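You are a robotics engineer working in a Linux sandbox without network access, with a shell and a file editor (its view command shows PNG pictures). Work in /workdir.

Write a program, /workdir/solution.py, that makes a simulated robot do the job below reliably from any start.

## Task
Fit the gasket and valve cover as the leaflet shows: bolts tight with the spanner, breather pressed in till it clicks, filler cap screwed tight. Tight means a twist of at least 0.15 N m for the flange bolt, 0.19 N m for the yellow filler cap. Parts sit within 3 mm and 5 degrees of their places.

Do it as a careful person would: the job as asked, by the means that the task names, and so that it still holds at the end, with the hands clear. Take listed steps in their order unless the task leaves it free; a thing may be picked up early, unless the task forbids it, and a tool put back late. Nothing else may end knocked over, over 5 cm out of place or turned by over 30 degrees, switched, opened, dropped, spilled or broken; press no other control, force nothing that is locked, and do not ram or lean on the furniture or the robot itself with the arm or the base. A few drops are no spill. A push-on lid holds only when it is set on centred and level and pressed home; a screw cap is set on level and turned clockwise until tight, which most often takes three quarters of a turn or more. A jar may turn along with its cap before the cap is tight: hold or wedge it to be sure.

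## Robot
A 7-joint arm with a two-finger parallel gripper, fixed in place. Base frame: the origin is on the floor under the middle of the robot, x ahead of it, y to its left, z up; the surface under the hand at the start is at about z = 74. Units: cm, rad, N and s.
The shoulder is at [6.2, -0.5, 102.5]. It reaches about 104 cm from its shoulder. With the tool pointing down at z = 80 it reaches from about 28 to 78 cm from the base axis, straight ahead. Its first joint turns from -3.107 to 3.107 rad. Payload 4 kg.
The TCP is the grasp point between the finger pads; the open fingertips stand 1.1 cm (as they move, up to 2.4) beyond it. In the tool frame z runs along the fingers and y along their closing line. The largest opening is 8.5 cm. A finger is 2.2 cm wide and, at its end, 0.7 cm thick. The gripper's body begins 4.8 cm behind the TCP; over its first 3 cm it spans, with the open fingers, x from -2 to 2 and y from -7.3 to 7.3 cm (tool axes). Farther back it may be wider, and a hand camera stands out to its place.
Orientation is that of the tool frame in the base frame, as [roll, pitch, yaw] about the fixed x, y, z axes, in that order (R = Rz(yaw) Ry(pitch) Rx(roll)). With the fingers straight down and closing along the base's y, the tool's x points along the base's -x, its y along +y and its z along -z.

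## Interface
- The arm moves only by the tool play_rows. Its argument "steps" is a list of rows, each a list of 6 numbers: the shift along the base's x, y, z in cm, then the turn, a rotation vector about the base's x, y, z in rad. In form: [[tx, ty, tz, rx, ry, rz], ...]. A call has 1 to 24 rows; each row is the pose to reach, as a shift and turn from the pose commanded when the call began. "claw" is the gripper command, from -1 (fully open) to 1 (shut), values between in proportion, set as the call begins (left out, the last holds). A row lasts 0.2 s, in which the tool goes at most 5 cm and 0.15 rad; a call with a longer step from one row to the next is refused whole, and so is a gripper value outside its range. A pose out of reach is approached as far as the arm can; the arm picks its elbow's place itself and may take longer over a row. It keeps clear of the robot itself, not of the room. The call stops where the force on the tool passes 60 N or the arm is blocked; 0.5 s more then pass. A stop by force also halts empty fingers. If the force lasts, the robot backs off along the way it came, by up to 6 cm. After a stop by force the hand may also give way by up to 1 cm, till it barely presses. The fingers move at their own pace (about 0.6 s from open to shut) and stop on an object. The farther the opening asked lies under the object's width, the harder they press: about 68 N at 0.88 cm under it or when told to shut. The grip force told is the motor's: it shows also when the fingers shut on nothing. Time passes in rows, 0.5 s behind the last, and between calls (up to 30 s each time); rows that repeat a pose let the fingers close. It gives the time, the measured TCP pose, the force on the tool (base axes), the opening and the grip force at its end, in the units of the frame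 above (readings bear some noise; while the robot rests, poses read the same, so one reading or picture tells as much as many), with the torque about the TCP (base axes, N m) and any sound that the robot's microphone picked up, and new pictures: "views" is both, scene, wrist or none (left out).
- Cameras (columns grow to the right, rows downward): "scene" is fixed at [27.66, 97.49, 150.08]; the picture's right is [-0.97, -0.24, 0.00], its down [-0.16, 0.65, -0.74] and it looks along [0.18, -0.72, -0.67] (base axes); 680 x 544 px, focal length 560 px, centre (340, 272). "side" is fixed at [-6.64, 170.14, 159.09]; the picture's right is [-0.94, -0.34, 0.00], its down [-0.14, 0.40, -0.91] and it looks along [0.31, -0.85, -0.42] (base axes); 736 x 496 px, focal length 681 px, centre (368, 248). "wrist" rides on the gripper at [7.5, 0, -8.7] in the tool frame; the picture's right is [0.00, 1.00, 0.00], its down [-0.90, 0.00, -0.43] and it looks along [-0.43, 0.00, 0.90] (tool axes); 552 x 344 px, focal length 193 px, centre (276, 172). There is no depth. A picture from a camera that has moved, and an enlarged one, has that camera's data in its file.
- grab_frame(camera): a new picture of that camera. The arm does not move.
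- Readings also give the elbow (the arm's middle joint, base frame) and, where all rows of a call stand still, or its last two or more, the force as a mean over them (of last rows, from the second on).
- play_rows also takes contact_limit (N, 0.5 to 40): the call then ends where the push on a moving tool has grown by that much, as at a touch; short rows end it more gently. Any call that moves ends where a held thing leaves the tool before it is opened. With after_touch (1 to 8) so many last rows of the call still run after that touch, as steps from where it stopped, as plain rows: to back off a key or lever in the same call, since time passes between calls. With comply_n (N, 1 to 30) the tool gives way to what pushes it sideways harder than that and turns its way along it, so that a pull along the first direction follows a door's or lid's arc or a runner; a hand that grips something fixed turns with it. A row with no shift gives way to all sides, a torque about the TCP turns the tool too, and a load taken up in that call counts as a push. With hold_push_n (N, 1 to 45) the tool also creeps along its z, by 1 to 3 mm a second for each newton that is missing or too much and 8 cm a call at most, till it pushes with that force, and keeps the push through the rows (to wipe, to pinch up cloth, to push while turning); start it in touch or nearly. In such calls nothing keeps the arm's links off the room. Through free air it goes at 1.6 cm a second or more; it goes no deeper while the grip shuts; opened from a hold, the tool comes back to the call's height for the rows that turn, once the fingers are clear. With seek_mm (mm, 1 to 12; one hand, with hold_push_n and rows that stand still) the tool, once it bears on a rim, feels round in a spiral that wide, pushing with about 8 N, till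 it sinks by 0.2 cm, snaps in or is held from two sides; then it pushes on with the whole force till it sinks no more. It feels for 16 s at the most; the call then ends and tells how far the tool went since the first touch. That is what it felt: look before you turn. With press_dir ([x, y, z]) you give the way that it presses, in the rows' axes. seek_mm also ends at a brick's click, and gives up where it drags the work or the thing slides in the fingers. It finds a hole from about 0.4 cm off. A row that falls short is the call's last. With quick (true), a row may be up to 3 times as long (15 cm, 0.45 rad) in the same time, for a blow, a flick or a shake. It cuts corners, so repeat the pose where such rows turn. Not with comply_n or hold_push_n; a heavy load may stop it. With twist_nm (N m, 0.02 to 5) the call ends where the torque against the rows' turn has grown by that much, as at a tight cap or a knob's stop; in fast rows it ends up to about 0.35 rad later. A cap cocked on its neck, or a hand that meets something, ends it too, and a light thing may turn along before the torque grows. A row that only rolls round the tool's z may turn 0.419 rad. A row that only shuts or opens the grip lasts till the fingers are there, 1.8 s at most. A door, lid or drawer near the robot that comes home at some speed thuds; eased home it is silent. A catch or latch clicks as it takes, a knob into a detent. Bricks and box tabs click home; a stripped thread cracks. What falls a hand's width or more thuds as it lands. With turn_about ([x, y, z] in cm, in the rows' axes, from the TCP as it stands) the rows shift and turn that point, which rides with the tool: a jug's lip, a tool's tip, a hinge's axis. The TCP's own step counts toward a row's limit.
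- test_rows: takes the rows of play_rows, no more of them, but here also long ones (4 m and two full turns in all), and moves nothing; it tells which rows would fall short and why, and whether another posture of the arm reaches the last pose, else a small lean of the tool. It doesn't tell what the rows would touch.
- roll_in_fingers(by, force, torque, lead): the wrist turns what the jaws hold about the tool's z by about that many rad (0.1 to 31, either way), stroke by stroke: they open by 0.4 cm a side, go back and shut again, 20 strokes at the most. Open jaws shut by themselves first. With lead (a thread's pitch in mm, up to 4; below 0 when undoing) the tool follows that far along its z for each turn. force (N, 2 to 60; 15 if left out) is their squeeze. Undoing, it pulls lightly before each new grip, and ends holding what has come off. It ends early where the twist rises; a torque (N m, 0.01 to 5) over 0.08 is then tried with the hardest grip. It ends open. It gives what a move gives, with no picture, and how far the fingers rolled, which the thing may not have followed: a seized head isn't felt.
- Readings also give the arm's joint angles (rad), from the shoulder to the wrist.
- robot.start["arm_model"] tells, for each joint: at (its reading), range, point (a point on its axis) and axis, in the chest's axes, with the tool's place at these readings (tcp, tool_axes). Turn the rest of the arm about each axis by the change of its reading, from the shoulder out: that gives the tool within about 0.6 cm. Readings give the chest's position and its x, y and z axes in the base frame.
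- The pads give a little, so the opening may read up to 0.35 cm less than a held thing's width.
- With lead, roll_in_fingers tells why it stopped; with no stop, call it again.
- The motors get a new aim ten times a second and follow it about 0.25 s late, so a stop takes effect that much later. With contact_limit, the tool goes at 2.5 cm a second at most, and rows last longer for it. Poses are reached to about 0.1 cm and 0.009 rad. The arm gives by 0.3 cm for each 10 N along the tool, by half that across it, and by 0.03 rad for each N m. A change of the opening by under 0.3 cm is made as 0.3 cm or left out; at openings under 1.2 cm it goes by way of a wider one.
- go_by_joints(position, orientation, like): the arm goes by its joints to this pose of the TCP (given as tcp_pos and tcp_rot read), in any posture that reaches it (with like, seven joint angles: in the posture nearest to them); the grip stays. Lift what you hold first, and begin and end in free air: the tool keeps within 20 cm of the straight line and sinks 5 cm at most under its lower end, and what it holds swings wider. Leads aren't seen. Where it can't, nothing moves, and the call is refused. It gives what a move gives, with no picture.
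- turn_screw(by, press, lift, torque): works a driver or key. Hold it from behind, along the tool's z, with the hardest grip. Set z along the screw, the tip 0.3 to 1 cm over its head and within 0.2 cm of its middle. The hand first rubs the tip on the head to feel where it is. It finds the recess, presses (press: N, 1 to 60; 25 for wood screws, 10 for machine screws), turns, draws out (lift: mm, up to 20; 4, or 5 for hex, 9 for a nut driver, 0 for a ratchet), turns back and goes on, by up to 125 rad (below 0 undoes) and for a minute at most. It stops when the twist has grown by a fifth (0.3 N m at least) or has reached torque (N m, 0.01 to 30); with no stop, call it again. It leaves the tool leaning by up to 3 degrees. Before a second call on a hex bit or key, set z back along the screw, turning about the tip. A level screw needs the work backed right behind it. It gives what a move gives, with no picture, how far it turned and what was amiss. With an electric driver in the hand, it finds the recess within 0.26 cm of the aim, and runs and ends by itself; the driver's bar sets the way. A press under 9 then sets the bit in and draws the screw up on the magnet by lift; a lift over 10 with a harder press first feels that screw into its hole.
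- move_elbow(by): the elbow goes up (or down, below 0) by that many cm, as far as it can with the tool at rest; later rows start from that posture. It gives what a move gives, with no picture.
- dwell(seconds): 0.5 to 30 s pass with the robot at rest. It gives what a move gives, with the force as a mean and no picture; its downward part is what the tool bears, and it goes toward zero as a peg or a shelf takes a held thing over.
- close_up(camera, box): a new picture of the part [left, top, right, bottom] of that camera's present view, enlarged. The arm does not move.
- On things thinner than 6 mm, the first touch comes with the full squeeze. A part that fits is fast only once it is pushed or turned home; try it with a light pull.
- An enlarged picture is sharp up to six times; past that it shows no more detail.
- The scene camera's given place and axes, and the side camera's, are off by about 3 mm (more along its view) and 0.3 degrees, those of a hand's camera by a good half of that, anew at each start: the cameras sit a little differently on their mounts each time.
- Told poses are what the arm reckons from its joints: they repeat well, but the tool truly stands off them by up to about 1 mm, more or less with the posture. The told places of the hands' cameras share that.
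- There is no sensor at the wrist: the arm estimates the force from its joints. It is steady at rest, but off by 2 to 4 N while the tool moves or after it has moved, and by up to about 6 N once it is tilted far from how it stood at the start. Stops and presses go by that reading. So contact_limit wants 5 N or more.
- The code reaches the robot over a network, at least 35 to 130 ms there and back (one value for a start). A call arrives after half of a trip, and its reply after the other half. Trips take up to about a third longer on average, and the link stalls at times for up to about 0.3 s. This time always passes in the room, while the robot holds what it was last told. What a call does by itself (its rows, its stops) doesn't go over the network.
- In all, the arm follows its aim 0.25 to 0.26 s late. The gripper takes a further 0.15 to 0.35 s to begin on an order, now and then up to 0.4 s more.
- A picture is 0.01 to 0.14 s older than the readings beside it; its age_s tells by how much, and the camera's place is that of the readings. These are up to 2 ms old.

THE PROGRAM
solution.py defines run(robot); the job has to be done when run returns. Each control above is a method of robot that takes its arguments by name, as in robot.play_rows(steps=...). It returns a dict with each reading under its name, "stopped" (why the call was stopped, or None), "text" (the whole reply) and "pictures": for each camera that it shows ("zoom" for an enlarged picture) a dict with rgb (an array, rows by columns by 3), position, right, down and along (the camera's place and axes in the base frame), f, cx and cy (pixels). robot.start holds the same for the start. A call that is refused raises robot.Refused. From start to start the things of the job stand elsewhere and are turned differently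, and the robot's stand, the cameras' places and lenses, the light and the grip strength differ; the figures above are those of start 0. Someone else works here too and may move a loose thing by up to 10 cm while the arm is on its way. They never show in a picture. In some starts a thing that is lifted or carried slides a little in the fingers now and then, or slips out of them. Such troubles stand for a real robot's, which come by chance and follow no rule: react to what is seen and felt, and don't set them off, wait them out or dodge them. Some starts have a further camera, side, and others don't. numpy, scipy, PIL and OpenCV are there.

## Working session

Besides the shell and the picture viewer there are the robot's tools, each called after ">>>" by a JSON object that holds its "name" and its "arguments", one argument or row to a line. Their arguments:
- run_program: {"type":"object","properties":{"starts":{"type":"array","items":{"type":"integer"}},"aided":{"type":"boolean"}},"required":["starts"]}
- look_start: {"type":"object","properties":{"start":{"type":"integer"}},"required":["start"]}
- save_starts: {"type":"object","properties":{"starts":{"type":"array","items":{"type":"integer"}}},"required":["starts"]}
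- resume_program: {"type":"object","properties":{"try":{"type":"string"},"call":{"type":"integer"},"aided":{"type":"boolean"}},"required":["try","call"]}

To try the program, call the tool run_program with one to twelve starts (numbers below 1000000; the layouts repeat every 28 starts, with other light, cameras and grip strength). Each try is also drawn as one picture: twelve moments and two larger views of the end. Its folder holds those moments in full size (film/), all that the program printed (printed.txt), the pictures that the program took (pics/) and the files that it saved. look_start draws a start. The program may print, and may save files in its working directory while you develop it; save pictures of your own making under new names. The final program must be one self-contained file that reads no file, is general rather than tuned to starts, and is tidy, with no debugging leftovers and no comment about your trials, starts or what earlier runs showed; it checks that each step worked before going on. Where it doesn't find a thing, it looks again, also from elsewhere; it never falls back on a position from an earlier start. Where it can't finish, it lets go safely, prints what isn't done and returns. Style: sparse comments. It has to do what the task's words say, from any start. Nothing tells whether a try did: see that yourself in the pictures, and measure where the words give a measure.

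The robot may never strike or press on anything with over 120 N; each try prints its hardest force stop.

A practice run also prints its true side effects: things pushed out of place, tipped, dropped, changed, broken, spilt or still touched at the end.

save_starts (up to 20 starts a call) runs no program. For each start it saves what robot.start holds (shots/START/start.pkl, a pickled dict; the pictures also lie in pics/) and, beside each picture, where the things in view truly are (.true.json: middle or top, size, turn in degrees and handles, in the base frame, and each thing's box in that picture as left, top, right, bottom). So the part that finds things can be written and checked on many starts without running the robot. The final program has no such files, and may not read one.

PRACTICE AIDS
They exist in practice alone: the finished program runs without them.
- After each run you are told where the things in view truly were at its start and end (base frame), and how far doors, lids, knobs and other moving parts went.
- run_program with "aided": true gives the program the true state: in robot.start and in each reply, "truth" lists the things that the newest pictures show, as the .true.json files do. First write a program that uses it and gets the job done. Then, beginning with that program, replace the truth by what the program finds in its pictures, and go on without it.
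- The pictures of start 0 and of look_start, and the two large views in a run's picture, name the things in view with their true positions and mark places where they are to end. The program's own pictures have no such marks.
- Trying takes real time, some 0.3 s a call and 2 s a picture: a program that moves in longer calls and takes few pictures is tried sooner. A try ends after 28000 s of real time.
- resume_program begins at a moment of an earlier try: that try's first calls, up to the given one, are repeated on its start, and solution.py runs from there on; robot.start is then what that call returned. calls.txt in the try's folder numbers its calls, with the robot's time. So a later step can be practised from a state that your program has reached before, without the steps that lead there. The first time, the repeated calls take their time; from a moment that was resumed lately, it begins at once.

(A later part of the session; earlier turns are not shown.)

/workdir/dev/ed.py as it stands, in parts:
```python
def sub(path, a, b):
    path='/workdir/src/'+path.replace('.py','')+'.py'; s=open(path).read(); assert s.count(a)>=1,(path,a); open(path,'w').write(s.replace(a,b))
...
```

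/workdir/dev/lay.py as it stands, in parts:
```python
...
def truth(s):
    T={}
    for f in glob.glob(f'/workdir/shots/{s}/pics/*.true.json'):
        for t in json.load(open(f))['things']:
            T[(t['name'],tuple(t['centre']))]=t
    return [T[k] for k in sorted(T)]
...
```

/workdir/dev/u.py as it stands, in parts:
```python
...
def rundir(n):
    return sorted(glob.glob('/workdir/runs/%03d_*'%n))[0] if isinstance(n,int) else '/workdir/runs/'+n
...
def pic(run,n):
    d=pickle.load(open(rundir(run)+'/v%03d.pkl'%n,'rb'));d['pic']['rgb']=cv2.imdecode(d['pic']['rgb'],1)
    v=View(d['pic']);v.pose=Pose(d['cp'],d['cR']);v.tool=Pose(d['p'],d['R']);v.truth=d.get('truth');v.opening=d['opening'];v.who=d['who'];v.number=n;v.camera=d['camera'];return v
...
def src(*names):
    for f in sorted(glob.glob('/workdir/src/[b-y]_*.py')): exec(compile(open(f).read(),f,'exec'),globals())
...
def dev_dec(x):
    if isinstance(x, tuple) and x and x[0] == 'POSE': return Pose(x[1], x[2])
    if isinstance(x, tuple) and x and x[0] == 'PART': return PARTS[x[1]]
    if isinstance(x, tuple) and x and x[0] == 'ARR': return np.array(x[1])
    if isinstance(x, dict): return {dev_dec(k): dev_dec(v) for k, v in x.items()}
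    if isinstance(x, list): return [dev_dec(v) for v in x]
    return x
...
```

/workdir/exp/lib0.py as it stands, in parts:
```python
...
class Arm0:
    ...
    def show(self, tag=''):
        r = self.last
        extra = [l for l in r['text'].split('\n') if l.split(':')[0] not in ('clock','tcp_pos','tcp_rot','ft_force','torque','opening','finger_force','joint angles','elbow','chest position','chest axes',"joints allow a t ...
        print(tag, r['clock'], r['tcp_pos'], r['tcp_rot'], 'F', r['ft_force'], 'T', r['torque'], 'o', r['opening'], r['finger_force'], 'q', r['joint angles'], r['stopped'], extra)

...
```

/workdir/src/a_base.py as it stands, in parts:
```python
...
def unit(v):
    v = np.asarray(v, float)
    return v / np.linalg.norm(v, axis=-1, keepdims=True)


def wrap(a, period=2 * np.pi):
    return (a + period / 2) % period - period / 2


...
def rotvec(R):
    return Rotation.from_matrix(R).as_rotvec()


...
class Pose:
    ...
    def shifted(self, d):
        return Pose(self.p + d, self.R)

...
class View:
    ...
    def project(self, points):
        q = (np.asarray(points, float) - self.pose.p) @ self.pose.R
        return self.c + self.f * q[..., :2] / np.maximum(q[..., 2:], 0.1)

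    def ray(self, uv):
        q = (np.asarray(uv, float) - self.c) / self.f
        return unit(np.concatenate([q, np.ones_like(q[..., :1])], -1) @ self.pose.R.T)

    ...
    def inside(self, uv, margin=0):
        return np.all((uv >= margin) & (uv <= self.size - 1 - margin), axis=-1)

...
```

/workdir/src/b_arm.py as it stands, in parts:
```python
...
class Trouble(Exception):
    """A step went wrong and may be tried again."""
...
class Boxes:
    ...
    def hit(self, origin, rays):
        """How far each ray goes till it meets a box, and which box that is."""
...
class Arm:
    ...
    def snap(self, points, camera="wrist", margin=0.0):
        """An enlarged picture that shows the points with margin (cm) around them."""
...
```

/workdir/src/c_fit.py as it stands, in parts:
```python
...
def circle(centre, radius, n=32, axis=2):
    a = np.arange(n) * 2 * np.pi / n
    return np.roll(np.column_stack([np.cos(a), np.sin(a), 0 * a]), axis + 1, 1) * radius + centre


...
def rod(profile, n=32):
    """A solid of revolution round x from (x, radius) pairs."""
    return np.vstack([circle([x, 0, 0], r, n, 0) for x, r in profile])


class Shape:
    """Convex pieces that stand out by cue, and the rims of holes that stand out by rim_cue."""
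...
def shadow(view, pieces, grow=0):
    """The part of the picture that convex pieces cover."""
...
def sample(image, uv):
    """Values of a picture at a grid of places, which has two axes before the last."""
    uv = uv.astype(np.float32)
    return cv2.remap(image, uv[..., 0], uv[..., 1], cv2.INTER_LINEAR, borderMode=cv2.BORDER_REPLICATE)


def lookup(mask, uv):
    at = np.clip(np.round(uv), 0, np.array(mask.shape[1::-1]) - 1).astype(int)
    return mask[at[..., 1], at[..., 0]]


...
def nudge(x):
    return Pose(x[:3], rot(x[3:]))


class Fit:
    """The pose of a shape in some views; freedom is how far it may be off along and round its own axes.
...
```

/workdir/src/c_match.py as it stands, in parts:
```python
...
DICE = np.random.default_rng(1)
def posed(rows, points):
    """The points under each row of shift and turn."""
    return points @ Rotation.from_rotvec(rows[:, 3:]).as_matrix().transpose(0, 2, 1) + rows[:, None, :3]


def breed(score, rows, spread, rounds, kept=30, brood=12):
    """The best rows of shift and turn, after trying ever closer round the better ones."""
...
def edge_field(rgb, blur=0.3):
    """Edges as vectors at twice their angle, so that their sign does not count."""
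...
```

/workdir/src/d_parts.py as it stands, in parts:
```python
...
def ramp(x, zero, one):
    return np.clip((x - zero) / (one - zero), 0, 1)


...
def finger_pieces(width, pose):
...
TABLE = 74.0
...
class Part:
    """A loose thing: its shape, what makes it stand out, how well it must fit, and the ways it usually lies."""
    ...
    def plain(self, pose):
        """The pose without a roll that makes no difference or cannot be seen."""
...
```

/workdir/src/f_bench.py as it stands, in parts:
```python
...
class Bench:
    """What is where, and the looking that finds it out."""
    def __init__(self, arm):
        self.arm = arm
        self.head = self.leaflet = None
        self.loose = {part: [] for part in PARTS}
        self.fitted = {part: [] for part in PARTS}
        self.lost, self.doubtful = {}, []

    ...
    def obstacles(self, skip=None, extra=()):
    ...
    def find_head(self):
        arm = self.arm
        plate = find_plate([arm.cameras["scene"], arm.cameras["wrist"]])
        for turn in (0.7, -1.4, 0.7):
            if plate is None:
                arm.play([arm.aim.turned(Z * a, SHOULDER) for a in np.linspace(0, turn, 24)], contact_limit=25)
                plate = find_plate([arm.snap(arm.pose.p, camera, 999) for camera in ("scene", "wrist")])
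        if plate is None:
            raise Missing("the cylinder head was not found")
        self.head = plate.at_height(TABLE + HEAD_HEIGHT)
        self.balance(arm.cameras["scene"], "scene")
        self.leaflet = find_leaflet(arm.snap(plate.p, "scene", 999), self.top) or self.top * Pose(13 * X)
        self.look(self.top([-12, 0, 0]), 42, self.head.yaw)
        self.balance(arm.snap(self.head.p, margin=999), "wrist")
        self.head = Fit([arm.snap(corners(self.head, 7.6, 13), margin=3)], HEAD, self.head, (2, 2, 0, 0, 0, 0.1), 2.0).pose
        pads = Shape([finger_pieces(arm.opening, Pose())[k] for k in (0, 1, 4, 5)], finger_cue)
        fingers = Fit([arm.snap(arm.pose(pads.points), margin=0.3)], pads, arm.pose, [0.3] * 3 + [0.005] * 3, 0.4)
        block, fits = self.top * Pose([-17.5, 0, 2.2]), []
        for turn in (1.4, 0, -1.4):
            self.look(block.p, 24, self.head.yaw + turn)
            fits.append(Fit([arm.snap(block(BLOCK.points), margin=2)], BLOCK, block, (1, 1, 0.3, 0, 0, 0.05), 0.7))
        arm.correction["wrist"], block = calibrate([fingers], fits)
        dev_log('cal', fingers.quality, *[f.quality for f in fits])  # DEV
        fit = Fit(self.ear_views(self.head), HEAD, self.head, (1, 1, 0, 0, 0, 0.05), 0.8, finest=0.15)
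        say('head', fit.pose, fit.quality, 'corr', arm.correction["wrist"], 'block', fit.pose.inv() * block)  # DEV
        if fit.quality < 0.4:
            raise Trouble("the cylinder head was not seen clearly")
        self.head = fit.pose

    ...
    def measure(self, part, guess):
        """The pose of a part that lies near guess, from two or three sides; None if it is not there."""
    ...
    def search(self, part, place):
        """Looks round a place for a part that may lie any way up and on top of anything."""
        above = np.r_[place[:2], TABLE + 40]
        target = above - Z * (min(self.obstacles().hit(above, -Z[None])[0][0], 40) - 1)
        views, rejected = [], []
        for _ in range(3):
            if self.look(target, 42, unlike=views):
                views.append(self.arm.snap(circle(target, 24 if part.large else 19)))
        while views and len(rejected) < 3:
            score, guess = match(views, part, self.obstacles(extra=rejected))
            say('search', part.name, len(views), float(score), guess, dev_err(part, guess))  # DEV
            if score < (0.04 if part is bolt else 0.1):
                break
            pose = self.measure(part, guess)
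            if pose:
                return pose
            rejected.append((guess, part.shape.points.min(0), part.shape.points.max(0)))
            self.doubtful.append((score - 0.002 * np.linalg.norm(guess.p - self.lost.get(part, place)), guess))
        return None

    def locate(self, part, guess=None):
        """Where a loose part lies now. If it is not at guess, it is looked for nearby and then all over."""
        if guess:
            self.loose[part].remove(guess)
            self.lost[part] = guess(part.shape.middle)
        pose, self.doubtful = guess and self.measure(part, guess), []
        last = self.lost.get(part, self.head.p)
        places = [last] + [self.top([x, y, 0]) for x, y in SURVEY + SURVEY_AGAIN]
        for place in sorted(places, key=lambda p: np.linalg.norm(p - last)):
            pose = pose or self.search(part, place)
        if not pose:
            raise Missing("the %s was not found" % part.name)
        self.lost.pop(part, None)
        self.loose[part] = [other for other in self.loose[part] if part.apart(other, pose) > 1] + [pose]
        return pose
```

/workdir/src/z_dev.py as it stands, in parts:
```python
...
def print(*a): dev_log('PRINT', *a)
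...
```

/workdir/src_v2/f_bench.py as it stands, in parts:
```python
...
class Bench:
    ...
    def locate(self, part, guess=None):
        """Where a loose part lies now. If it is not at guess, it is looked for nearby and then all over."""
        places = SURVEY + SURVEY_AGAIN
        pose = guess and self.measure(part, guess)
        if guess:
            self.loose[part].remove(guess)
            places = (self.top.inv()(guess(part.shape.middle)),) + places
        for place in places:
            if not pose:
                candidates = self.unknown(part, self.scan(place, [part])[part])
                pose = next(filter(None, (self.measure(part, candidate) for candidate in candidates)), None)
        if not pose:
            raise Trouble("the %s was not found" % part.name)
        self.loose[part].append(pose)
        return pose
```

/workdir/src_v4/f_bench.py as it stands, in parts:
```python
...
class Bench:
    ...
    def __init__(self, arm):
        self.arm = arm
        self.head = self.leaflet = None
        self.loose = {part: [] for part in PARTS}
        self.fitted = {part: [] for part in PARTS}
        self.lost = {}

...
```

```bash
cd /workdir && cp -r src src_v5 && cat src/b_arm.py
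```

```text
# ---------------------------------------------------------------- the arm's shape

SHOULDER = np.array([6.0, 0.0, 102.47])
UPPER_ARM = np.array([0.0, -1.18, 42.07])
FOREARM = np.array([0.0, 1.30, 31.44])
HAND_LENGTH = 30.94
JOINT_LOW = np.array([-3.05, -2.19, -3.05, 0.08, -3.05, -2.04, -3.05])
JOINT_HIGH = np.array([3.05, 2.19, 3.05, 2.53, 3.05, 2.04, 3.05])
LEVERS = np.array([70, 70, 40, 50, 35, 35, 12])
FULLY_OPEN = 8.5
GIVE = 0.03  # cm for each newton along the tool


class Trouble(Exception):
    """A step went wrong and may be tried again."""


class Missing(Trouble):
    """A thing was looked for all over, in vain."""


def fingertip(width):
    """How far the fingertips stand beyond the TCP at this opening."""
    return np.sqrt(5.71 ** 2 - (width / 2 - 0.62) ** 2) - 3.32


def forward(q):
    R = rot(Z * q[0]) @ rot(Y * q[1])
    elbow = SHOULDER + R @ UPPER_ARM
    R = R @ rot(-Z * q[2]) @ rot(Y * q[3])
    wrist = elbow + R @ FOREARM
    R = R @ rot(-Z * q[4]) @ rot(Y * q[5]) @ rot(Z * (np.pi - q[6]))
    return elbow, wrist, Pose(wrist + R[:, 2] * HAND_LENGTH, R)


def inverse(pose, swivel):
    """The postures that reach pose with the third joint at swivel."""
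    w = pose.p - pose.R[:, 2] * HAND_LENGTH - SHOULDER
    twist = rot(-Z * swivel)
    u = UPPER_ARM @ twist
    k = (w @ w - u @ u - FOREARM @ FOREARM) / 2 - u[1] * FOREARM[1]
    k /= FOREARM[2] * np.hypot(u[0], u[2])
    if abs(k) > 1:
        return []
    bend = np.arctan2(u[0], u[2]) + np.arccos(k)
    lower = twist @ rot(Y * bend)
    v = UPPER_ARM + lower @ FOREARM
    out = w[0] ** 2 + w[1] ** 2 - v[1] ** 2
    if out <= 0:
        return []
    q1 = bearing(w) - np.arctan2(v[1], np.sqrt(out))
    q2 = np.arctan2(np.sqrt(out), w[2]) - np.arctan2(v[0], v[2])
    W = (rot(Z * q1) @ rot(Y * q2) @ lower).T @ pose.R
    q5, q6 = -np.arctan2(W[1, 2], W[0, 2]), np.arccos(np.clip(W[2, 2], -1, 1))
    q7 = np.pi - np.arctan2(W[2, 1], -W[2, 0])
    return [wrap(np.array([q1, q2, swivel, bend, q5 + flip, sign * q6, q7 + flip]))
            for flip, sign in ((0, 1), (np.pi, -1))]


def slack(q):
    return min((q - JOINT_LOW).min(), (JOINT_HIGH - q).min())


def awkwardness(q):
    room = np.minimum(q - JOINT_LOW, JOINT_HIGH - q)
    return (0.6 * abs(q[2]) + 12 * np.sum(np.maximum(0.45 - room, 0) ** 2)
            + 30 * max(0.3 - abs(q[5]), 0) ** 2 + 0.15 * abs(q[4]))


def posture(pose, margin=0.12):
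    """The easiest posture for pose, or None."""
    best = None
    for swivel in (0, 0.35, -0.35, 0.7, -0.7, 1.1, -1.1):
        if best is not None and awkwardness(best) < 0.6 * abs(swivel):
            break
        for q in inverse(pose, swivel):
            if slack(q) > margin and (best is None or awkwardness(q) < awkwardness(best)):
                best = q
    return best


def follow(q, poses, margin=0.06):
    """The posture after passing through poses from q, or None where a joint runs out."""
    for pose in poses:
        options = inverse(pose, q[2])
        if not options:
            return None
        nearest = min(options, key=lambda o: np.abs(o - q).max())
        if np.abs(nearest - q).max() > 1.0 or slack(nearest) < margin:
            return None
        q = nearest
    return q


def straightened(q0, q1, depth=3):
    """Postures on from q0 to q1, between which joint moves keep the tool near the straight line."""
    q, aim = (q0 + q1) / 2, (forward(q0)[2].p + forward(q1)[2].p) / 2
    if not depth or (np.linalg.norm(forward(q)[2].p - aim) < 3.5 and np.abs(q1 - q0)[:6].max() < 1.5):
        return [q1]
    for _ in range(5):
        p = forward(q)[2].p
        J = np.column_stack([(forward(q + 1e-4 * e)[2].p - p) / 1e-4 for e in np.eye(7)])
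        q = np.clip(q + J.T @ np.linalg.solve(J @ J.T + 30 * np.eye(3), aim - p), JOINT_LOW + 0.2, JOINT_HIGH - 0.2)
    return straightened(q0, q, depth - 1) + straightened(q, q1, depth - 1)


def between(a, b, n):
    d, v = b.p - a.p, rotvec(b.R @ a.R.T)
    return [a.turned(v * k / n).shifted(d * k / n) for k in range(1, n + 1)]


def stepped(a, b, step, turn):
    n = max(np.linalg.norm(b.p - a.p) / step, np.linalg.norm(rotvec(b.R @ a.R.T)) / turn, 1)
    return between(a, b, int(np.ceil(n)))


def balls(xs, ys, zs, radius):
    points = np.stack(np.meshgrid(xs, ys, zs), -1).reshape(-1, 3)
    return np.column_stack([points, np.full(len(points), radius)])


def carried(pose, spheres):
    return np.column_stack([pose(spheres[:, :3]), spheres[:, 3]])


HAND_BODY = np.vstack([
    balls([0], [-2, 0, 2], [-6.8], 2.1), balls([0], [0], [-9.5, -12], 4.0),
    balls([0], [0], [-16, -20, -24, -28], 4.9), balls([8.1], [0], [-10], 2.1),
    balls([5.5], [0], [-11.3], 1.2), balls([-5], [0], [-9.4, -11], 2.2),
    balls([5.5], [-3, 0, 3], [-16.5, -19], 2.6)])


@lru_cache(maxsize=64)
def hand_spheres(width):
    """Spheres (x, y, z, radius) that fill the hand, in the tool frame."""
    h, tip, sides = width / 2, fingertip(width), np.array([-1, 1])
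    knuckle, hinge = np.array([h + 2.5, tip - 5.0]), np.array([5.5 + 0.25 * h, -6.4])
    parts = [HAND_BODY,
             balls(np.linspace(-0.77, 0.77, 5), sides * (h + 0.33), tip - np.arange(0.33, 3.8, 0.45), 0.33),
             balls([-0.4, 0.4], sides * (h + 0.95), tip - np.arange(1.05, 4, 0.5), 0.37),
             balls([-1.2, 0, 1.2], sides * (h + 0.8), [tip - 4.5, tip - 5.7], 0.8)]
    for t in np.linspace(0, 1, 5):
        y, z = knuckle + t * (hinge - knuckle)
        parts.append(balls(sides * (0.6 + 0.4 * t), sides * y, [z], 0.85 + 0.25 * t))
    parts.append(balls([-0.8, 0.8], sides * (4.5 + 0.35 * h), [-8.2], 1.4))
    return np.vstack(parts)


class Boxes:
    """Obstacles, each given as a frame and two opposite corners in it."""

    def __init__(self, items):
        self.centre = np.array([f((np.array(lo) + hi) / 2) for f, lo, hi in items])
        self.half = np.array([(np.array(hi) - lo) / 2 for _, lo, hi in items])
        self.R = np.array([f.R for f, _, _ in items])

    def gaps(self, spheres, first=0):
        d = np.abs((spheres[None, :, :3] - self.centre[:, None]) @ self.R) - self.half[:, None]
        d = np.linalg.norm(np.maximum(d, 0), axis=2) + np.minimum(d.max(2), 0)
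        return d[first:].min(0) - spheres[:, 3]

    def hit(self, origin, rays):
        """How far each ray goes till it meets a box, and which box that is."""
        depth, which = np.full(rays.shape[:-1], np.inf), np.full(rays.shape[:-1], -1)
        for k, (centre, half, R) in enumerate(zip(self.centre, self.half, self.R)):
            slope = 1 / (rays @ R + 1e-9)
            middle, reach = (centre - origin) @ R * slope, half * np.abs(slope)
            enter, leave = (middle - reach).max(-1), (middle + reach).min(-1)
            nearer = (enter > 0) & (enter <= leave) & (enter < depth)
            depth[nearer], which[nearer] = enter[nearer], k
        return depth, which

    def to_arm(self, q, spheres):
        elbow, wrist, tool = forward(q)
        links = np.column_stack([np.linspace(elbow, wrist, 7), np.full(7, 6.0)])
        return self.gaps(np.vstack([carried(tool, spheres), links])).min()


# ---------------------------------------------------------------- moving and looking

class Arm:
    def __init__(self, robot):
        self.robot, self.heard, self.dropped = robot, "", False
        self.note(robot.start)
        self.aim = self.pose
        self.cameras = {name: View(p) for name, p in robot.start["pictures"].items()}
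        self.told_mount = self.pose.inv() * self.cameras["wrist"].told
        self.correction = {name: Pose() for name in self.cameras}
        self.gain = {name: np.ones(3) for name in self.cameras}

    @property
    def mount(self):
        return self.told_mount * self.correction["wrist"]

    def note(self, reply):
        self.reply = reply
        self.pose = Pose(reply["tcp_pos"], Rotation.from_euler("xyz", reply["tcp_rot"]).as_matrix())
        self.q = np.array(reply["joint angles"])
        self.opening = reply["opening"]
        self.heard += reply["text"].partition("heard:")[2].partition("\n")[0]
        self.dropped |= "left the tool" in reply["text"]
        self.force, self.torque = np.array(reply["ft_force"]), np.array(reply["torque"])
        return reply

    def call(self, name, **arguments):
        reply = self.note(getattr(self.robot, name)(**arguments))
        self.aim = self.pose
        return reply["stopped"]

    def play(self, poses, **options):
        """Runs through poses, one to a row where they are near enough; returns why it stopped, or None."""
        poses = [p for a, b in zip([self.aim] + poses, poses) for p in stepped(a, b, 4.5, 0.14)]
        for first in range(0, len(poses), 24):
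            part = poses[first:first + 24]
            steps = [np.r_[p.p - self.aim.p, rotvec(p.R @ self.aim.R.T)].tolist() for p in part]
            reply = self.note(self.robot.play_rows(steps=steps, **options))
            self.aim = part[-1]
            short = "out of reach" in reply["text"]
            if reply["stopped"] or short or "seek_mm" in options:
                self.aim = self.pose
            elif "hold_push_n" in options:
                self.aim = self.aim.at_height(self.pose.p[2] - GIVE * options["hold_push_n"])
            if reply["stopped"] or short:
                return reply["stopped"] or "out of reach"
        return None

    def line(self, goal, step=2.5, turn=0.12, **options):
        return self.play(stepped(self.aim, goal, step, turn) + [goal], **options)

    def shift(self, d, **options):
        return self.line(self.aim.shifted(d), **options)

    def lift(self, goal, **options):
        """Rises to goal in as many pulls as it takes: at full stretch the shoulder barely lifts a load."""
        for _ in range(5):
            stop = self.line(goal, **options)
            if not stop or "blocked" not in stop:
                return stop
        return None

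    @property
    def roll(self):
        """The upright hand's yaw, counted from where its camera points away from the shoulder."""
        return wrap(self.pose.yaw - bearing(self.pose.p - SHOULDER))

    def roll_to(self, roll, **options):
        angles = np.linspace(0, roll - self.roll, int(abs(roll - self.roll) / 0.138) + 2)
        return self.play([self.aim.turned(Z * a) for a in np.r_[angles[1:], angles[-1]]], **options)

    def settle(self, goal, tip=(0, 0, 2), **options):
        """Goes to goal and trims the aim until the point tip of the tool is there."""
        stop = self.line(goal, **options)
        for _ in range(2):
            miss = goal(tip) - self.pose(tip)
            if stop or np.abs(miss).max() < 0.06:
                break
            stop = self.play([self.aim.shifted(np.clip(miss, -0.2, 0.2))] * 2)
        return stop

    def grip(self, width):
        self.play([self.aim] * 3, claw=float(np.clip(1 - 2 * width / FULLY_OPEN, -1, 1)))
        return self.opening

    def swing(self, goal, q):
        angles = Rotation.from_matrix(goal.R).as_euler("xyz")
        try:
            stop = self.call("go_by_joints", position=goal.p.tolist(), orientation=angles.tolist(), like=q.tolist())
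            self.aim = self.pose if stop else goal
        except self.robot.Refused as refusal:
            say("refused", refusal, self.q, q)  # DEV
            way = np.linspace(self.q, q, int(np.abs(q - self.q).sum() / 0.04) + 2)
            stop = self.play([forward(at)[2] for at in way[1:]] + [goal], contact_limit=25)
        if stop:
            raise Trouble("the arm was stopped on its way: %s" % stop)

    def route(self, goal, q, obstacles, spheres):
        """A clear way that rises at either end as far as needed, as (first pose, postures, last pose); or None."""
        def raised(pose, at, height):
            inwards = -heading(bearing(pose.p - SHOULDER))
            for pull in (0, 0.25, -0.25, 0.6):
                up = pose.shifted(height * (Z + pull * inwards))
                there = follow(at, between(pose, up, 3), 0.02) if height else at
                if there is not None:
                    return height, up, there, obstacles.to_arm(there, spheres)
            return None

        starts, ends = ([r for r in (raised(p, at, h) for h in (0, 5, 10, 16, 24, 32)) if r]
                        for p, at in ((self.aim, self.q), (goal, q)))
        routes = sorted(((a, b) for a in starts for b in ends), key=lambda r: r[0][0] + r[1][0])
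        for (_, start, q0, gap0), (_, end, q1, gap1) in routes:
            stops = straightened(q0, q1)
            way = [at for a, b in zip([q0] + stops, stops)
                   for at in np.linspace(a, b, int((np.abs(b - a) * LEVERS).max() / 2) + 2)]
            gone = 0.3 * np.arange(len(way))
            wanted = np.minimum(3.0, np.minimum(gap0 + gone, gap1 + gone[::-1]) - 0.3)
            if all(obstacles.to_arm(at, spheres) >= gap for at, gap in zip(way, wanted)):
                return start, stops if np.abs(q1 - q0).max() > 0.25 else [], end
        return None

    def go(self, goal, obstacles, q, load=np.zeros((0, 4))):
        """Travels to goal, to arrive in the posture q."""
        spheres = np.vstack([hand_spheres(round(self.opening, 1)), load])
        for _ in range(3):
            route = self.route(goal, q, obstacles, spheres)
            if route or self.shift(4 * Z, contact_limit=25):
                break
        if not route:
            raise Trouble("there is no clear way for the arm")
        start, stops, end = route
        if start.p[2] > self.aim.p[2] + 1 and self.lift(start):
            raise Trouble("the arm could not rise")
        for at in stops:
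            self.swing(end if at is stops[-1] else forward(at)[2], at)
        if not stops and self.line(end) or end.p[2] > goal.p[2] + 1 and self.line(goal):
            raise Trouble("the arm was stopped on its way")
        if np.linalg.norm(self.pose.p - goal.p) > 0.5 or np.linalg.norm(rotvec(self.pose.R @ goal.R.T)) > 0.05:
            raise Trouble("the arm did not reach its pose")

    def snap(self, points, camera="wrist", margin=0.0):
        """An enlarged picture that shows the points with margin (cm) around them."""
        view = self.cameras[camera]
        view.pose = self.pose * self.mount if camera == "wrist" else view.told * self.correction[camera]
        points = np.atleast_2d(points)
        uv = np.clip(view.project(points) + 0.5, 0, view.size)
        pad = margin * view.f / max(((points - view.pose.p) @ view.pose.R[:, 2]).min(), 3)
        low, high = uv.min(0) - pad, uv.max(0) + pad
        half = view.size * np.clip(((high - low) / view.size).max(), 1 / 6, 1) / 2
        middle = np.clip((low + high) / 2, half, view.size - half)
        box = [int(round(v)) for v in np.r_[middle - half, middle + half]]
        reply = self.robot.close_up(camera=camera, box=box)
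        view = View(reply["pictures"]["zoom"], self.correction[camera])
        view.rgb = np.clip(view.rgb * self.gain[camera], 0, 255).astype(np.uint8)
        view.tool, view.opening = self.pose, self.opening
        dev_picture(reply, view, camera)  # DEV
        return view

    def eye(self, target, distance, yaw, tilt):
        """The tool pose from which the hand camera sees target clear of the fingers, tilted from straight above."""
        ahead = 0.14
        sight = np.array([-np.sin(ahead), 0, np.cos(ahead)])
        pose = down(ORIGIN, yaw).turned(np.cross(heading(yaw), Z) * ahead).turned(tilt)
        return pose.shifted(target - pose(self.mount.p + distance * sight))
```

```bash
cd /workdir && python3 dev/pv.py 29_57 62 29_68 92 29_72 87 29_64 68 29_63 100 29_70 67 29_74 117 29_77 152 27_9 209 -c 3 -raw
```

```text
(no output)
```

View /workdir/dev/v.png

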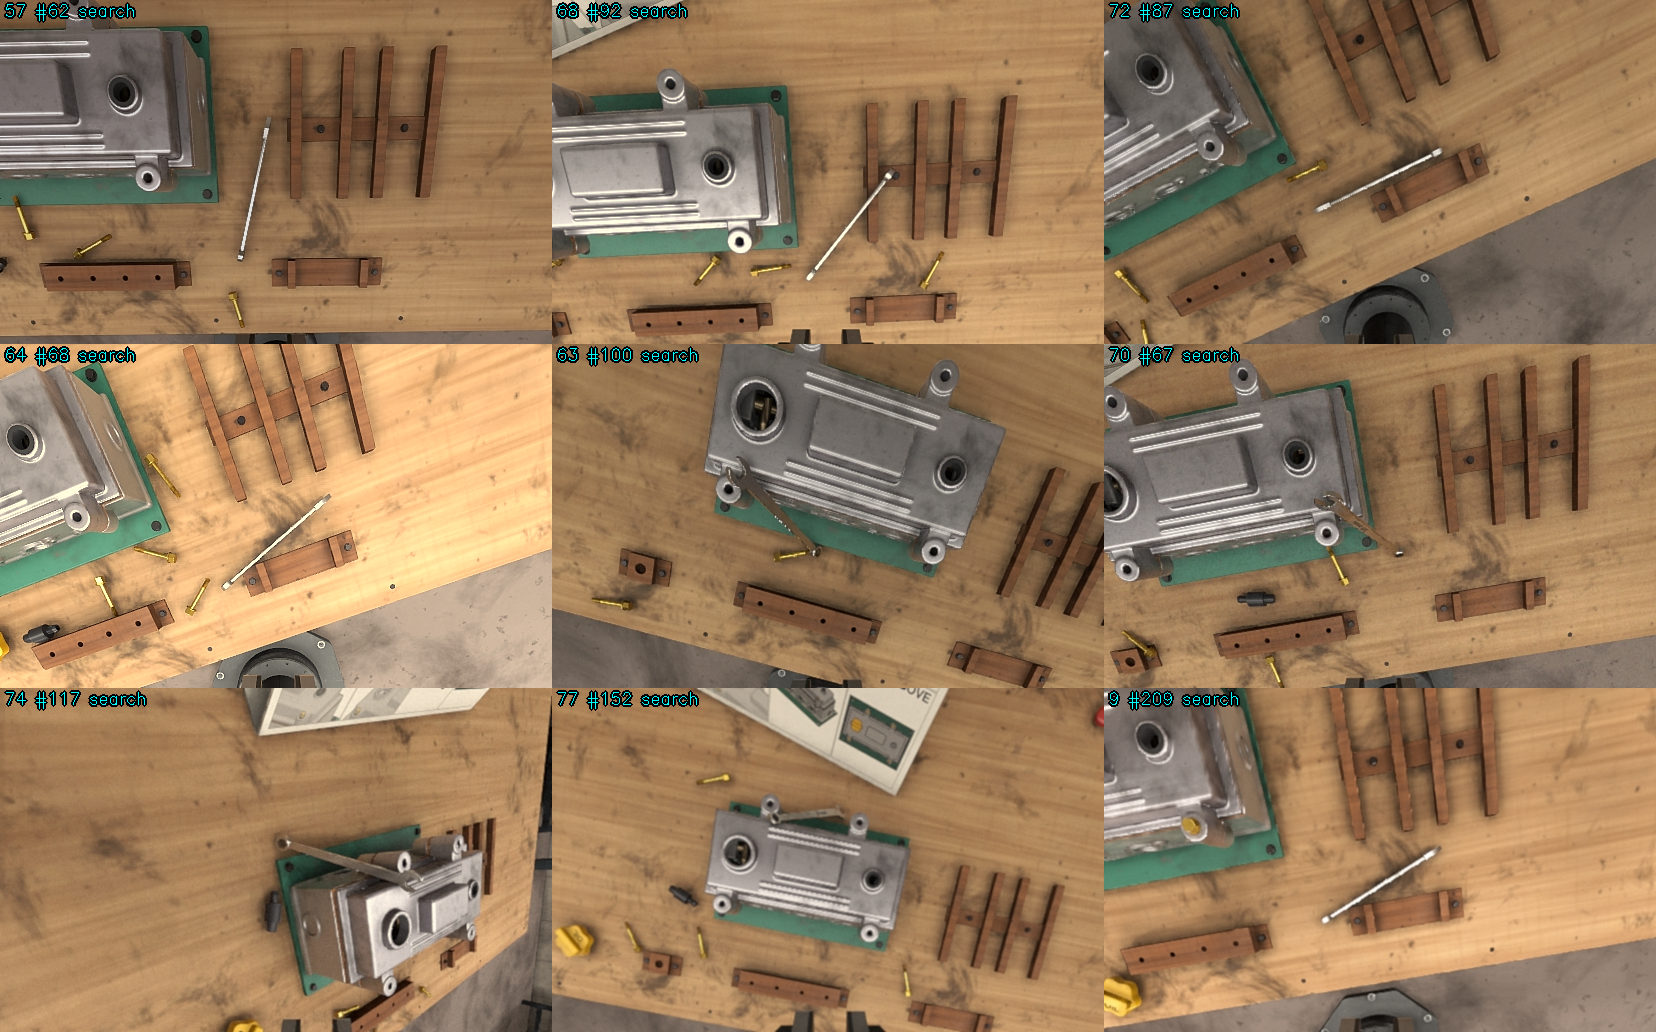

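```bash
cd /workdir && cat dev/rs.py && cat dev/ed.py && cat exp/drill.py && cat dev/mk.sh
```

```text
# replay searches: rs.py glob [max per run]
exec(open('/workdir/dev/u.py').read());src()
import re,types
_z=open('/workdir/src/z_dev.py').read(); exec(_z[_z.index('def dev_dec'):_z.index('def dev_mark')])
for d in sorted(glob.glob('/workdir/runs/'+sys.argv[1])):
    r=os.path.basename(d);pics=[];cnt=0;out=[]
    for l in open(d+'/log.txt'):
        if l.startswith('MARK'): mark=l.split()[1]
        if l.startswith('PIC') and "['search'" in l: pics.append(int(l.split()[1]))
        if l.startswith('# search') and pics:
            part=[p for p in PARTS if p.name in l][0];old=float(re.search(r' (-?[\d.]+) <',l).group(1))
            V=[pic(r,n) for n in pics];pics=[];cnt+=1
            if cnt>int(sys.argv[2]) or len(sys.argv)>3 and part.name[:3] not in sys.argv[3]: continue
            b=Bench(None);vars(b).update(dev_dec(eval(open(d+'/state_%s.txt'%mark).read()))['bench'])
            if part.count==1: b.loose[part]=[]
            s,g=match(V,part,b.obstacles());c=g(part.shape.middle)
            e=min([np.linalg.norm(t['centre']-c) for v in V for t in v.truth or [] if part.name in t['name']],default=-1)
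            out.append('%s %.2f>%.2f e%.1f'%(part.name[:3],old,s,e))
    if out: print(r[1:].replace('start',''),'; '.join(out),flush=True)
def sub(path, a, b):
    path='/workdir/src/'+path.replace('.py','')+'.py'; s=open(path).read(); assert s.count(a)>=1,(path,a); open(path,'w').write(s.replace(a,b))
def cut(path, a, b, new):
    path='/workdir/src/'+path.replace('.py','')+'.py'; s=open(path).read(); i=s.index(a); j=s.index(b,i+1) if b else len(s); open(path,'w').write(s[:i]+new+s[j:])
_steps = dev_steps
PLAN = (('spanner', 7), ('bolt', 6), ('breather', 2), ('filler cap', 2))
def dev_steps(job, steps):
    hand, rng, done = job.hand, DEV['rng'], {}
    def goals(part, k):
        top = job.bench.fitted[cover][0]
        if part is bolt: return upright_at(job.mouths[k] + 3 * Z)
        if part is breather: return upright_at(top(GROMMET))
        return [flat(top(FILLER - 0.2 * Z), yaw) for yaw in np.arange(12) * np.pi / 6]
    def drill(part, i):
        st = dict(dropped=False, k=int(rng.integers(4)))
        def step():
            if done.get(part, 0) < i: return
            if hand.part and hand.part is not part: hand.let_go()
            if not hand.part: job.take_spanner(st['k']) if part is spanner else hand.take(part, towards(goals(part, st['k']), 2.0))
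            for _ in range(6 * (not st["dropped"])):
                INJECT[part.name] = 0.6
                try: job.bring_spanner(st['k']) if part is spanner else hand.carry(goals(part, st['k']), 2.0, 3.0)
                finally: st['dropped'], INJECT[part.name] = INJECT[part.name] == 0, 0
                job.arm.shift(2 * Z); st['k'] = (st['k'] + 1) % 4
                if part in (cap, breather): hand.hover([hand.origin])
            done[part] = i + 1
        return 'drill %s (spanner)' % part.name, step
    DEV['done'] = done
    return _steps(job, steps[:4] + [drill(p, i) for name, n in PLAN for p in PARTS if p.name == name for i in range(n)])
def dev_end(undone):
    from itertools import groupby
    builtins.print({p.name[:3]: n for p, n in DEV['done'].items()}, '; '.join('%s x%d' % (k.replace('the ', ''), len(list(g))) for k, g in groupby(t for t in DEV['troubles'] if 'slipped' not in t)))
#!/bin/bash
export OMP_NUM_THREADS=1 OPENBLAS_NUM_THREADS=1
L=${@:-$(seq 0 27)}
echo $L | tr ' ' '\n' | xargs -P2 -n1 python3 /workdir/dev/mock.py 2>&1 | sort -n -s -k1,1 | cut -c1-260 | head -40
```

```bash
cd /workdir && python3 - <<'E'
exec(open('dev/ed.py').read())
sub('f_bench','''        fingers = Fit([arm.snap(arm.pose(pads.points), margin=0.3)], pads, arm.pose, [0.3] * 3 + [0.005] * 3, 0.4)
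''','''        view = arm.snap(arm.pose(pads.points), margin=0.3)
        fingers = max((Fit([view], pads, arm.pose.shifted(d * view.pose.R[:, 2]), [0.3] * 3 + [0.005] * 3, 0.4)
                       for d in (-0.8, -0.4, 0, 0.4)), key=lambda fit: fit.quality)
''')
sub('f_bench','if fit.quality < 0.4:\n            raise Trouble("the cylinder head was not seen','if fit.quality < 0.5:\n            raise Trouble("the cylinder head was not seen')
sub('f_bench','self.lost, self.doubtful = {}, []','self.lost = {}')
sub('f_bench','''            self.doubtful.append((score - 0.002 * np.linalg.norm(guess.p - self.lost.get(part, place)), guess))
''','')
sub('f_bench','pose, self.doubtful = guess and self.measure(part, guess), []','pose = guess and self.measure(part, guess)')
E
cat > dev/sets.py <<'E'
exec(open('/workdir/dev/u.py').read());src()
import re,types,time
_z=open('/workdir/src/z_dev.py').read(); exec(_z[_z.index('def dev_dec'):_z.index('def dev_mark')])
def searches(pat):
  for d in sorted(glob.glob('/workdir/runs/'+pat)):
    r=os.path.basename(d);pics=[];k=0
    for l in open(d+'/log.txt'):
        if l.startswith('MARK'): mark=l.split()[1];k=0
        if l.startswith('PIC') and "['search'" in l: pics.append(int(l.split()[1]))
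        if l.startswith('# search') and pics:
            yield r,mark,k,pics,l.split()[2]
            pics=[];k+=1
def bench_at(r,mark,clear=True):
    b=Bench(None);S=dev_dec(eval(open(rundir(r)+'/state_%s.txt'%mark).read()))['bench']
    for k,v in S.items():
        if isinstance(v,dict) and k in vars(b): vars(b)[k].update(v)
        else: vars(b)[k]=v
    if clear: b.loose[spanner]=[]
    return b
def true_sp(V): 
    return next((t for v in V for t in v.truth or [] if 'spanner' in t['name']),None)
E
cat > /tmp/t3.py <<'E'
exec(open('/workdir/dev/sets.py').read())
for r,n in (('029_start57',62),('029_start68',92),('029_start72',87),('029_start64',68),('029_start63',100),('029_start70',67),('029_start74',117),('029_start77',152),('027_start9',209)):
    V=[pic(r,n+i) for i in range(3)];print(r,[v.who[0] for v in V],V[0].rgb.shape,round(V[0].f),true_sp(V))
print(sorted({t['name'] for s in range(28) for t in truth(s)}))
print(sum(1 for _ in searches('029*')))
E
python3 /tmp/t3.py
```

```text
029_start57 ['search', 'search', 'search'] (344, 552, 3) 340 {'name': 'combination spanner', 'centre': [54.1, 2.0, 75.0], 'size': [16.6, 2.2, 0.7], 'yaw': -14.0, 'tilt': 90, 'foot_top_z': [73.6, 76.3]}
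029_start68 ['search', 'search', 'search'] (344, 552, 3) 340 {'name': 'combination spanner', 'centre': [55.4, -4.9, 75.6], 'size': [16.6, 2.2, 0.7], 'yaw': 140.0, 'tilt': 95, 'foot_top_z': [73.9, 77.2]}
029_start72 ['search', 'search', 'search'] (344, 552, 3) 341 {'name': 'combination spanner', 'centre': [42.4, -16.6, 75.0], 'size': [16.6, 2.2, 0.7], 'yaw': 90.0, 'tilt': 90, 'foot_top_z': [73.6, 76.3]}
029_start64 ['search', 'search', 'search'] (344, 552, 3) 340 {'name': 'combination spanner', 'centre': [47.7, -14.8, 75.0], 'size': [16.6, 2.2, 0.7], 'yaw': -70.0, 'tilt': 90, 'foot_top_z': [73.6, 76.3]}
029_start63 ['search', 'search', 'search'] (344, 552, 3) 341 {'name': 'combination spanner', 'centre': [59.6, 19.9, 80.8], 'size': [16.6, 2.2, 0.7], 'yaw': 58.0, 'tilt': 124, 'foot_top_z': [73.7, 87.8]}
029_start70 ['search', 'search', 'search'] (344, 552, 3) 340 {'name': 'combination spanner', 'centre': [36.7, -41.4, 81.0], 'size': [16.6, 2.2, 0.7], 'yaw': 1.0, 'tilt': 65, 'foot_top_z': [73.6, 88.5]}
029_start74 ['search', 'search', 'search'] (344, 552, 3) 334 {'name': 'combination spanner', 'centre': [41.6, -56.7, 80.8], 'size': [16.6, 2.2, 0.7], 'yaw': -177.0, 'tilt': 115, 'foot_top_z': [73.5, 88.1]}
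029_start77 ['search', 'search', 'search'] (344, 552, 3) 347 {'name': 'combination spanner', 'centre': [41.4, 56.9, 80.5], 'size': [16.6, 2.2, 0.7], 'yaw': -6.0, 'tilt': 50, 'foot_top_z': [73.9, 87.1]}
027_start9 ['search', 'search', 'search'] (344, 552, 3) 338 {'name': 'combination spanner', 'centre': [58.1, -9.2, 75.0], 'size': [16.6, 2.2, 0.7], 'yaw': -69.0, 'tilt': 90, 'foot_top_z': [73.6, 76.3]}
['breather valve', 'combination spanner', 'cork gasket', 'flange bolt', 'leaflet', 'small valve cover', 'yellow filler cap']
878
```

```bash
cd /workdir && cat > dev/streak.py <<'E'
class Streak:
    """How much each line in a view speaks for a straight thing, leaving out edges that run along the known things."""

    def __init__(self, view, part, known):
        self.view, self.half = view, part.size / 2
        uv = np.stack(np.meshgrid(*(np.arange(n) for n in view.size)), -1)
        self.rays = view.ray(uv)
        self.depth, which = (np.kron(a, np.ones((2, 2), int))[:len(uv), :len(uv[0])] for a in known.hit(view.pose.p, self.rays[::2, ::2]))
        field = edge_field(view.rgb, BL)
        angle = np.arctan2(*cv2.GaussianBlur(field, (0, 0), 1.5).transpose(2, 0, 1)[::-1]) / 2
        self.across = unit(np.cross(self.rays, view.ray(uv + np.dstack([-np.sin(angle), np.cos(angle)]))))
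        axes = known.R[cv2.dilate(which.astype(np.int16), np.ones((7, 7)))]
        skew = np.einsum("hwc,hwck->hwk", self.across, axes) ** 2 / (1.001 - np.einsum("hwc,hwck->hwk", self.rays, axes) ** 2)
        near = cv2.dilate((which != 0).astype(np.uint8), np.ones((7, 7))) > 0
        hidden = shadow(view, finger_pieces(view.opening, view.tool), 6) | (which < 0) | near & (skew.min(2) < SK)
        self.field = cv2.GaussianBlur(field * ~hidden[..., None], (0, 0), SG * view.f / (view.pose.p[2] - TABLE))

    def score(self, rows):
        at = np.linspace(-1.2, 1.2, 41)
        points = posed(rows, np.outer(at * self.half, X))
        uv = self.view.project(points)
        twice = 2 * np.arctan2(*(uv[:, -1] - uv[:, 0]).T[::-1])
        edge = -np.einsum("nkc,cn->nk", sample(self.field, uv), [np.cos(twice), np.sin(twice)])
        shown = self.view.inside(uv) & (np.linalg.norm(points - self.view.pose.p, axis=2) < lookup(self.depth, uv) + 1)
        return (np.clip(edge / SAT, -0.3, 1) * shown * np.where(abs(at) < 1, 1, -0.5) - ramp(points[..., 2], TABLE, TABLE - 2) * (abs(at) < 1)).sum(1) / 33

    def seeds(self, count):
        liking = (np.linalg.norm(cv2.blur(self.field, (9, 9)), axis=2) ** 3 * np.isfinite(self.depth)).ravel() + 1e-12
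        at = DICE.choice(len(liking), count, p=liking / liking.sum())
        rays, across = self.rays.reshape(-1, 3)[at], self.across.reshape(-1, 3)[at]
        slope = DICE.normal(size=(count, 1)) * DICE.random((count, 1))
        level = unit(np.cross(across, Z))
        along = level * np.cos(slope) + np.cross(across, level) * np.sin(slope)
        far = np.minimum(self.depth.ravel()[at, None], 99) - DICE.exponential(1 + 6 * np.abs(slope))
        places = self.view.pose.p + rays * far + along * DICE.uniform(-self.half, self.half, (count, 1))
        return np.column_stack([places, unit(np.cross(X, along)) * np.arccos(along[:, :1])])

STICK = Shape([rod([(-8.2, 0.6), (8.2, 0.6)], 8)])
stick = Part("spanner", STICK, None, 0, [Pose()], 0); stick.round=True
BL,SK,SG,SAT=0.3,0.03,0.3,0.5
def smatch(views, part, known):
    traces = [Streak(view, part, known) for view in views]
    def score(rows):
        return np.mean([trace.score(rows) for trace in traces], 0)
    spread = np.repeat([0.3 + 0.04 * part.size, 0.1 + 1.5 / part.size], 3)
    rows = np.vstack([breed(score, trace.seeds(2500), spread, 8, 20, 10)[:4] for trace in traces * 2])
    best = breed(score, rows, spread / 2, 14)[:1]
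    return score(best)[0], part.plain(nudge(best[0])),traces
POS=(('029_start57',62),('029_start68',92),('029_start72',87),('029_start64',68),('029_start63',100),('029_start70',67),('029_start74',117),('029_start77',152),('027_start9',209))
def mark_of(r,n):
    for l in open(rundir(r)+'/log.txt'):
        if l.startswith('MARK'): m=l.split()[1]
        if l.startswith('PIC %d '%n): return m
E
cat > /tmp/t4.py <<'E'
exec(open('/workdir/dev/sets.py').read());exec(open('/workdir/dev/streak.py').read())
ims=[]
for r,n in POS:
    V=[pic(r,n+i) for i in range(3)];b=bench_at(r,mark_of(r,n));t0=time.time()
    s,g,T=smatch(V,stick,b.obstacles());t=true_sp(V)
    row=np.r_[g.p,rotvec(g.R)][None]
    print(r,round(s,2),[round(float(x.score(row)[0]),2) for x in T],(g.p-t['centre']).round(1),round(np.degrees(wrap(g.yaw-np.radians(t['yaw']),np.pi)),1),round(np.degrees(np.arcsin(g.R[2,0]))),round(time.time()-t0,1))
    im=np.repeat(np.clip(np.linalg.norm(T[0].field,axis=2)*400,0,255).astype(np.uint8)[...,None],3,2).copy()
    for p in V[0].project(g([[-8.2,0,0],[8.2,0,0]])): cv2.circle(im,tuple(np.round(p).astype(int).tolist()),4,(255,0,0),-1)
    ims.append(cv2.resize(im,None,fx=.8,fy=.8))
show(ims,3)
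E
python3 /tmp/t4.py
```

```text
029_start57 0.95 [0.92, 0.97, 0.95] [15.6 -6.2  0.7] -73.7 3 2.4
029_start68 0.97 [0.98, 0.96, 0.98] [ 0.   0.3 -1. ] -0.1 1 2.3
029_start72 0.98 [0.99, 0.98, 0.97] [ 0.1  0.1 -0.1] -2.1 -3 2.8
029_start64 0.94 [0.94, 0.96, 0.92] [-11.4   6.2  -0.9] -23.3 1 2.4
029_start63 0.91 [0.89, 0.95, 0.89] [-18.5  15.3  -6.3] 28.9 1 2.3
029_start70 0.94 [0.93, 0.95, 0.95] [-21.5   5.   -6.3] 47.4 2 2.2
029_start74 0.84 [0.89, 0.72, 0.9] [  2.1 -10.   -6.6] 40.4 -2 3.0
029_start77 0.95 [0.93, 0.97, 0.94] [ 17.4 -17.5  -2.1] -25.8 38 2.6
027_start9 0.98 [0.96, 0.99, 1.0] [ 0.   0.1 -0.6] -3.0 3 2.2
```

View /workdir/dev/v.png

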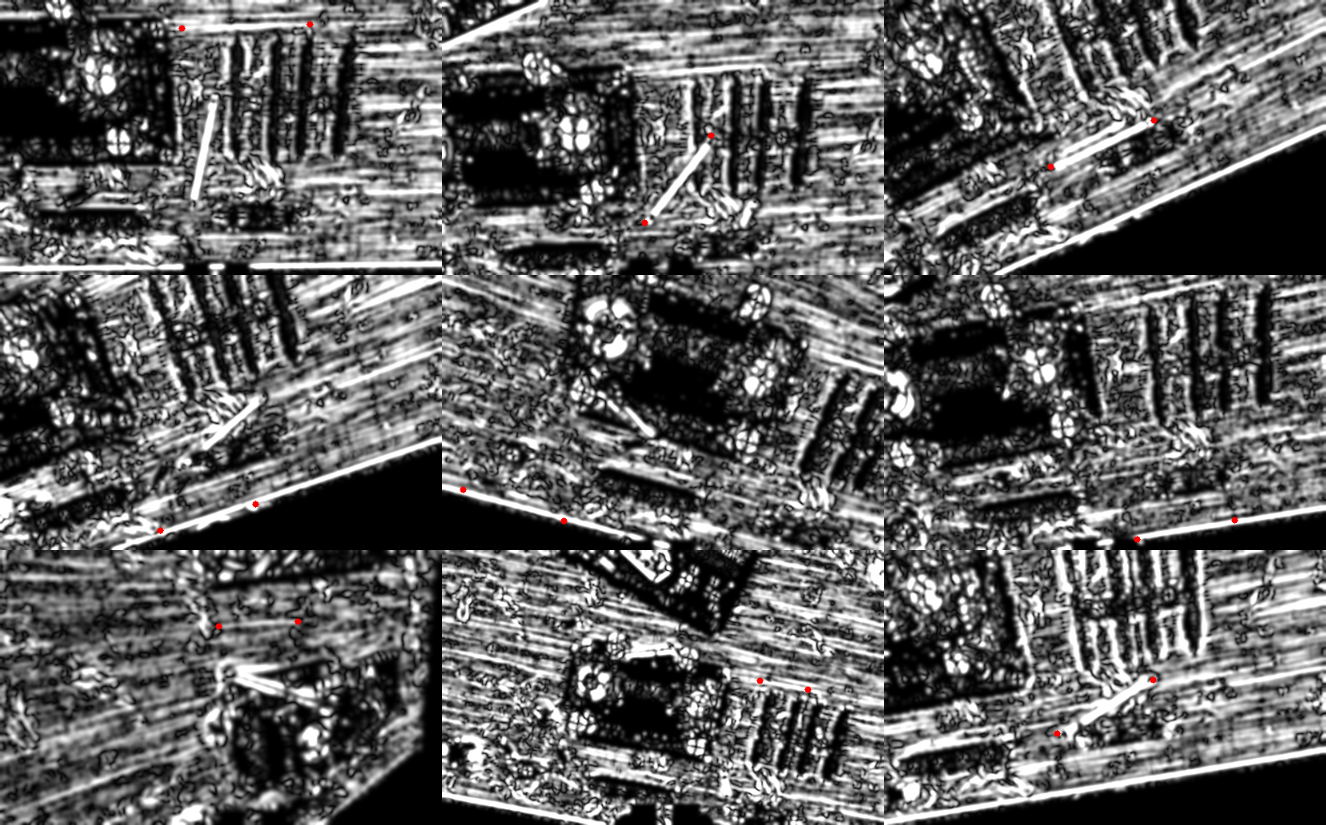

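```bash
cd /workdir && python3 - <<'E'
s=open('dev/streak.py').read()
s=s.replace('''        field = edge_field(view.rgb, BL)
        angle = np.arctan2(*cv2.GaussianBlur(field, (0, 0), 1.5).transpose(2, 0, 1)[::-1]) / 2
''','''        level, wide = np.log(view.rgb + 25.0), SG * view.f / (view.pose.p[2] - TABLE)
        level = np.dstack([level.mean(2), level[..., 0] - level[..., 2]])
        slope = gaussian_filter(level, (0.7, 0.7, 0), order=(0, 1, 0)) + 1j * gaussian_filter(level, (0.7, 0.7, 0), order=(1, 0, 0))
        slope *= ramp(np.abs(slope), LO, HI) / (np.abs(slope) + 1e-9)
        twice = (slope ** 2 / (np.abs(slope) + 1e-9)).sum(2)
        angle = np.angle(gaussian_filter(twice, 1.5)) / 2
''')
s=s.replace('''        self.field = cv2.GaussianBlur(field * ~hidden[..., None], (0, 0), SG * view.f / (view.pose.p[2] - TABLE))
''','''        field = gaussian_filter(twice * ~hidden, wide)
        field *= np.maximum(1 - ONE * np.abs(gaussian_filter(slope * ~hidden[..., None], (wide, wide, 0))).sum(2) / (np.abs(field) + 1e-9), 0)
        self.field = np.dstack([field.real, field.imag]).astype(np.float32)
''')
s=s.replace('BL,SK,SG,SAT=0.3,0.03,0.3,0.5','LO,HI,ONE,SK,SG,SAT=0.015,0.06,0.8,0.03,0.45,0.4')
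open('dev/streak.py','w').write(s)
E
python3 /tmp/t4.py
```

```text
029_start57 0.94 [0.97, 0.93, 0.91] [ 0.8 -0.3 -0.5] 0.0 -1 2.4
029_start68 0.92 [0.94, 0.9, 0.93] [-0.4  0.6 -0.2] -1.4 10 2.2
029_start72 0.95 [0.97, 0.99, 0.9] [ 0.   0.5 -0.3] -1.7 3 2.3
029_start64 0.92 [0.88, 0.98, 0.91] [ 0.3  0.  -0.4] -0.2 4 2.5
029_start63 0.42 [0.96, 0.17, 0.14] [-0.1 -0.5  1.1] -50.9 87 2.6
029_start70 0.45 [0.29, 0.65, 0.41] [ 0.9 -0.3  1.7] -4.4 60 2.0
029_start74 0.61 [0.61, 0.48, 0.76] [-0.7 -0.3  1.1] 1.6 -59 2.3
029_start77 0.72 [0.75, 0.57, 0.83] [-0.2  0.4 -0.1] 15.2 64 2.0
027_start9 0.96 [0.95, 0.96, 0.96] [-0.2  0.1 -0.6] -1.3 3 2.8
```

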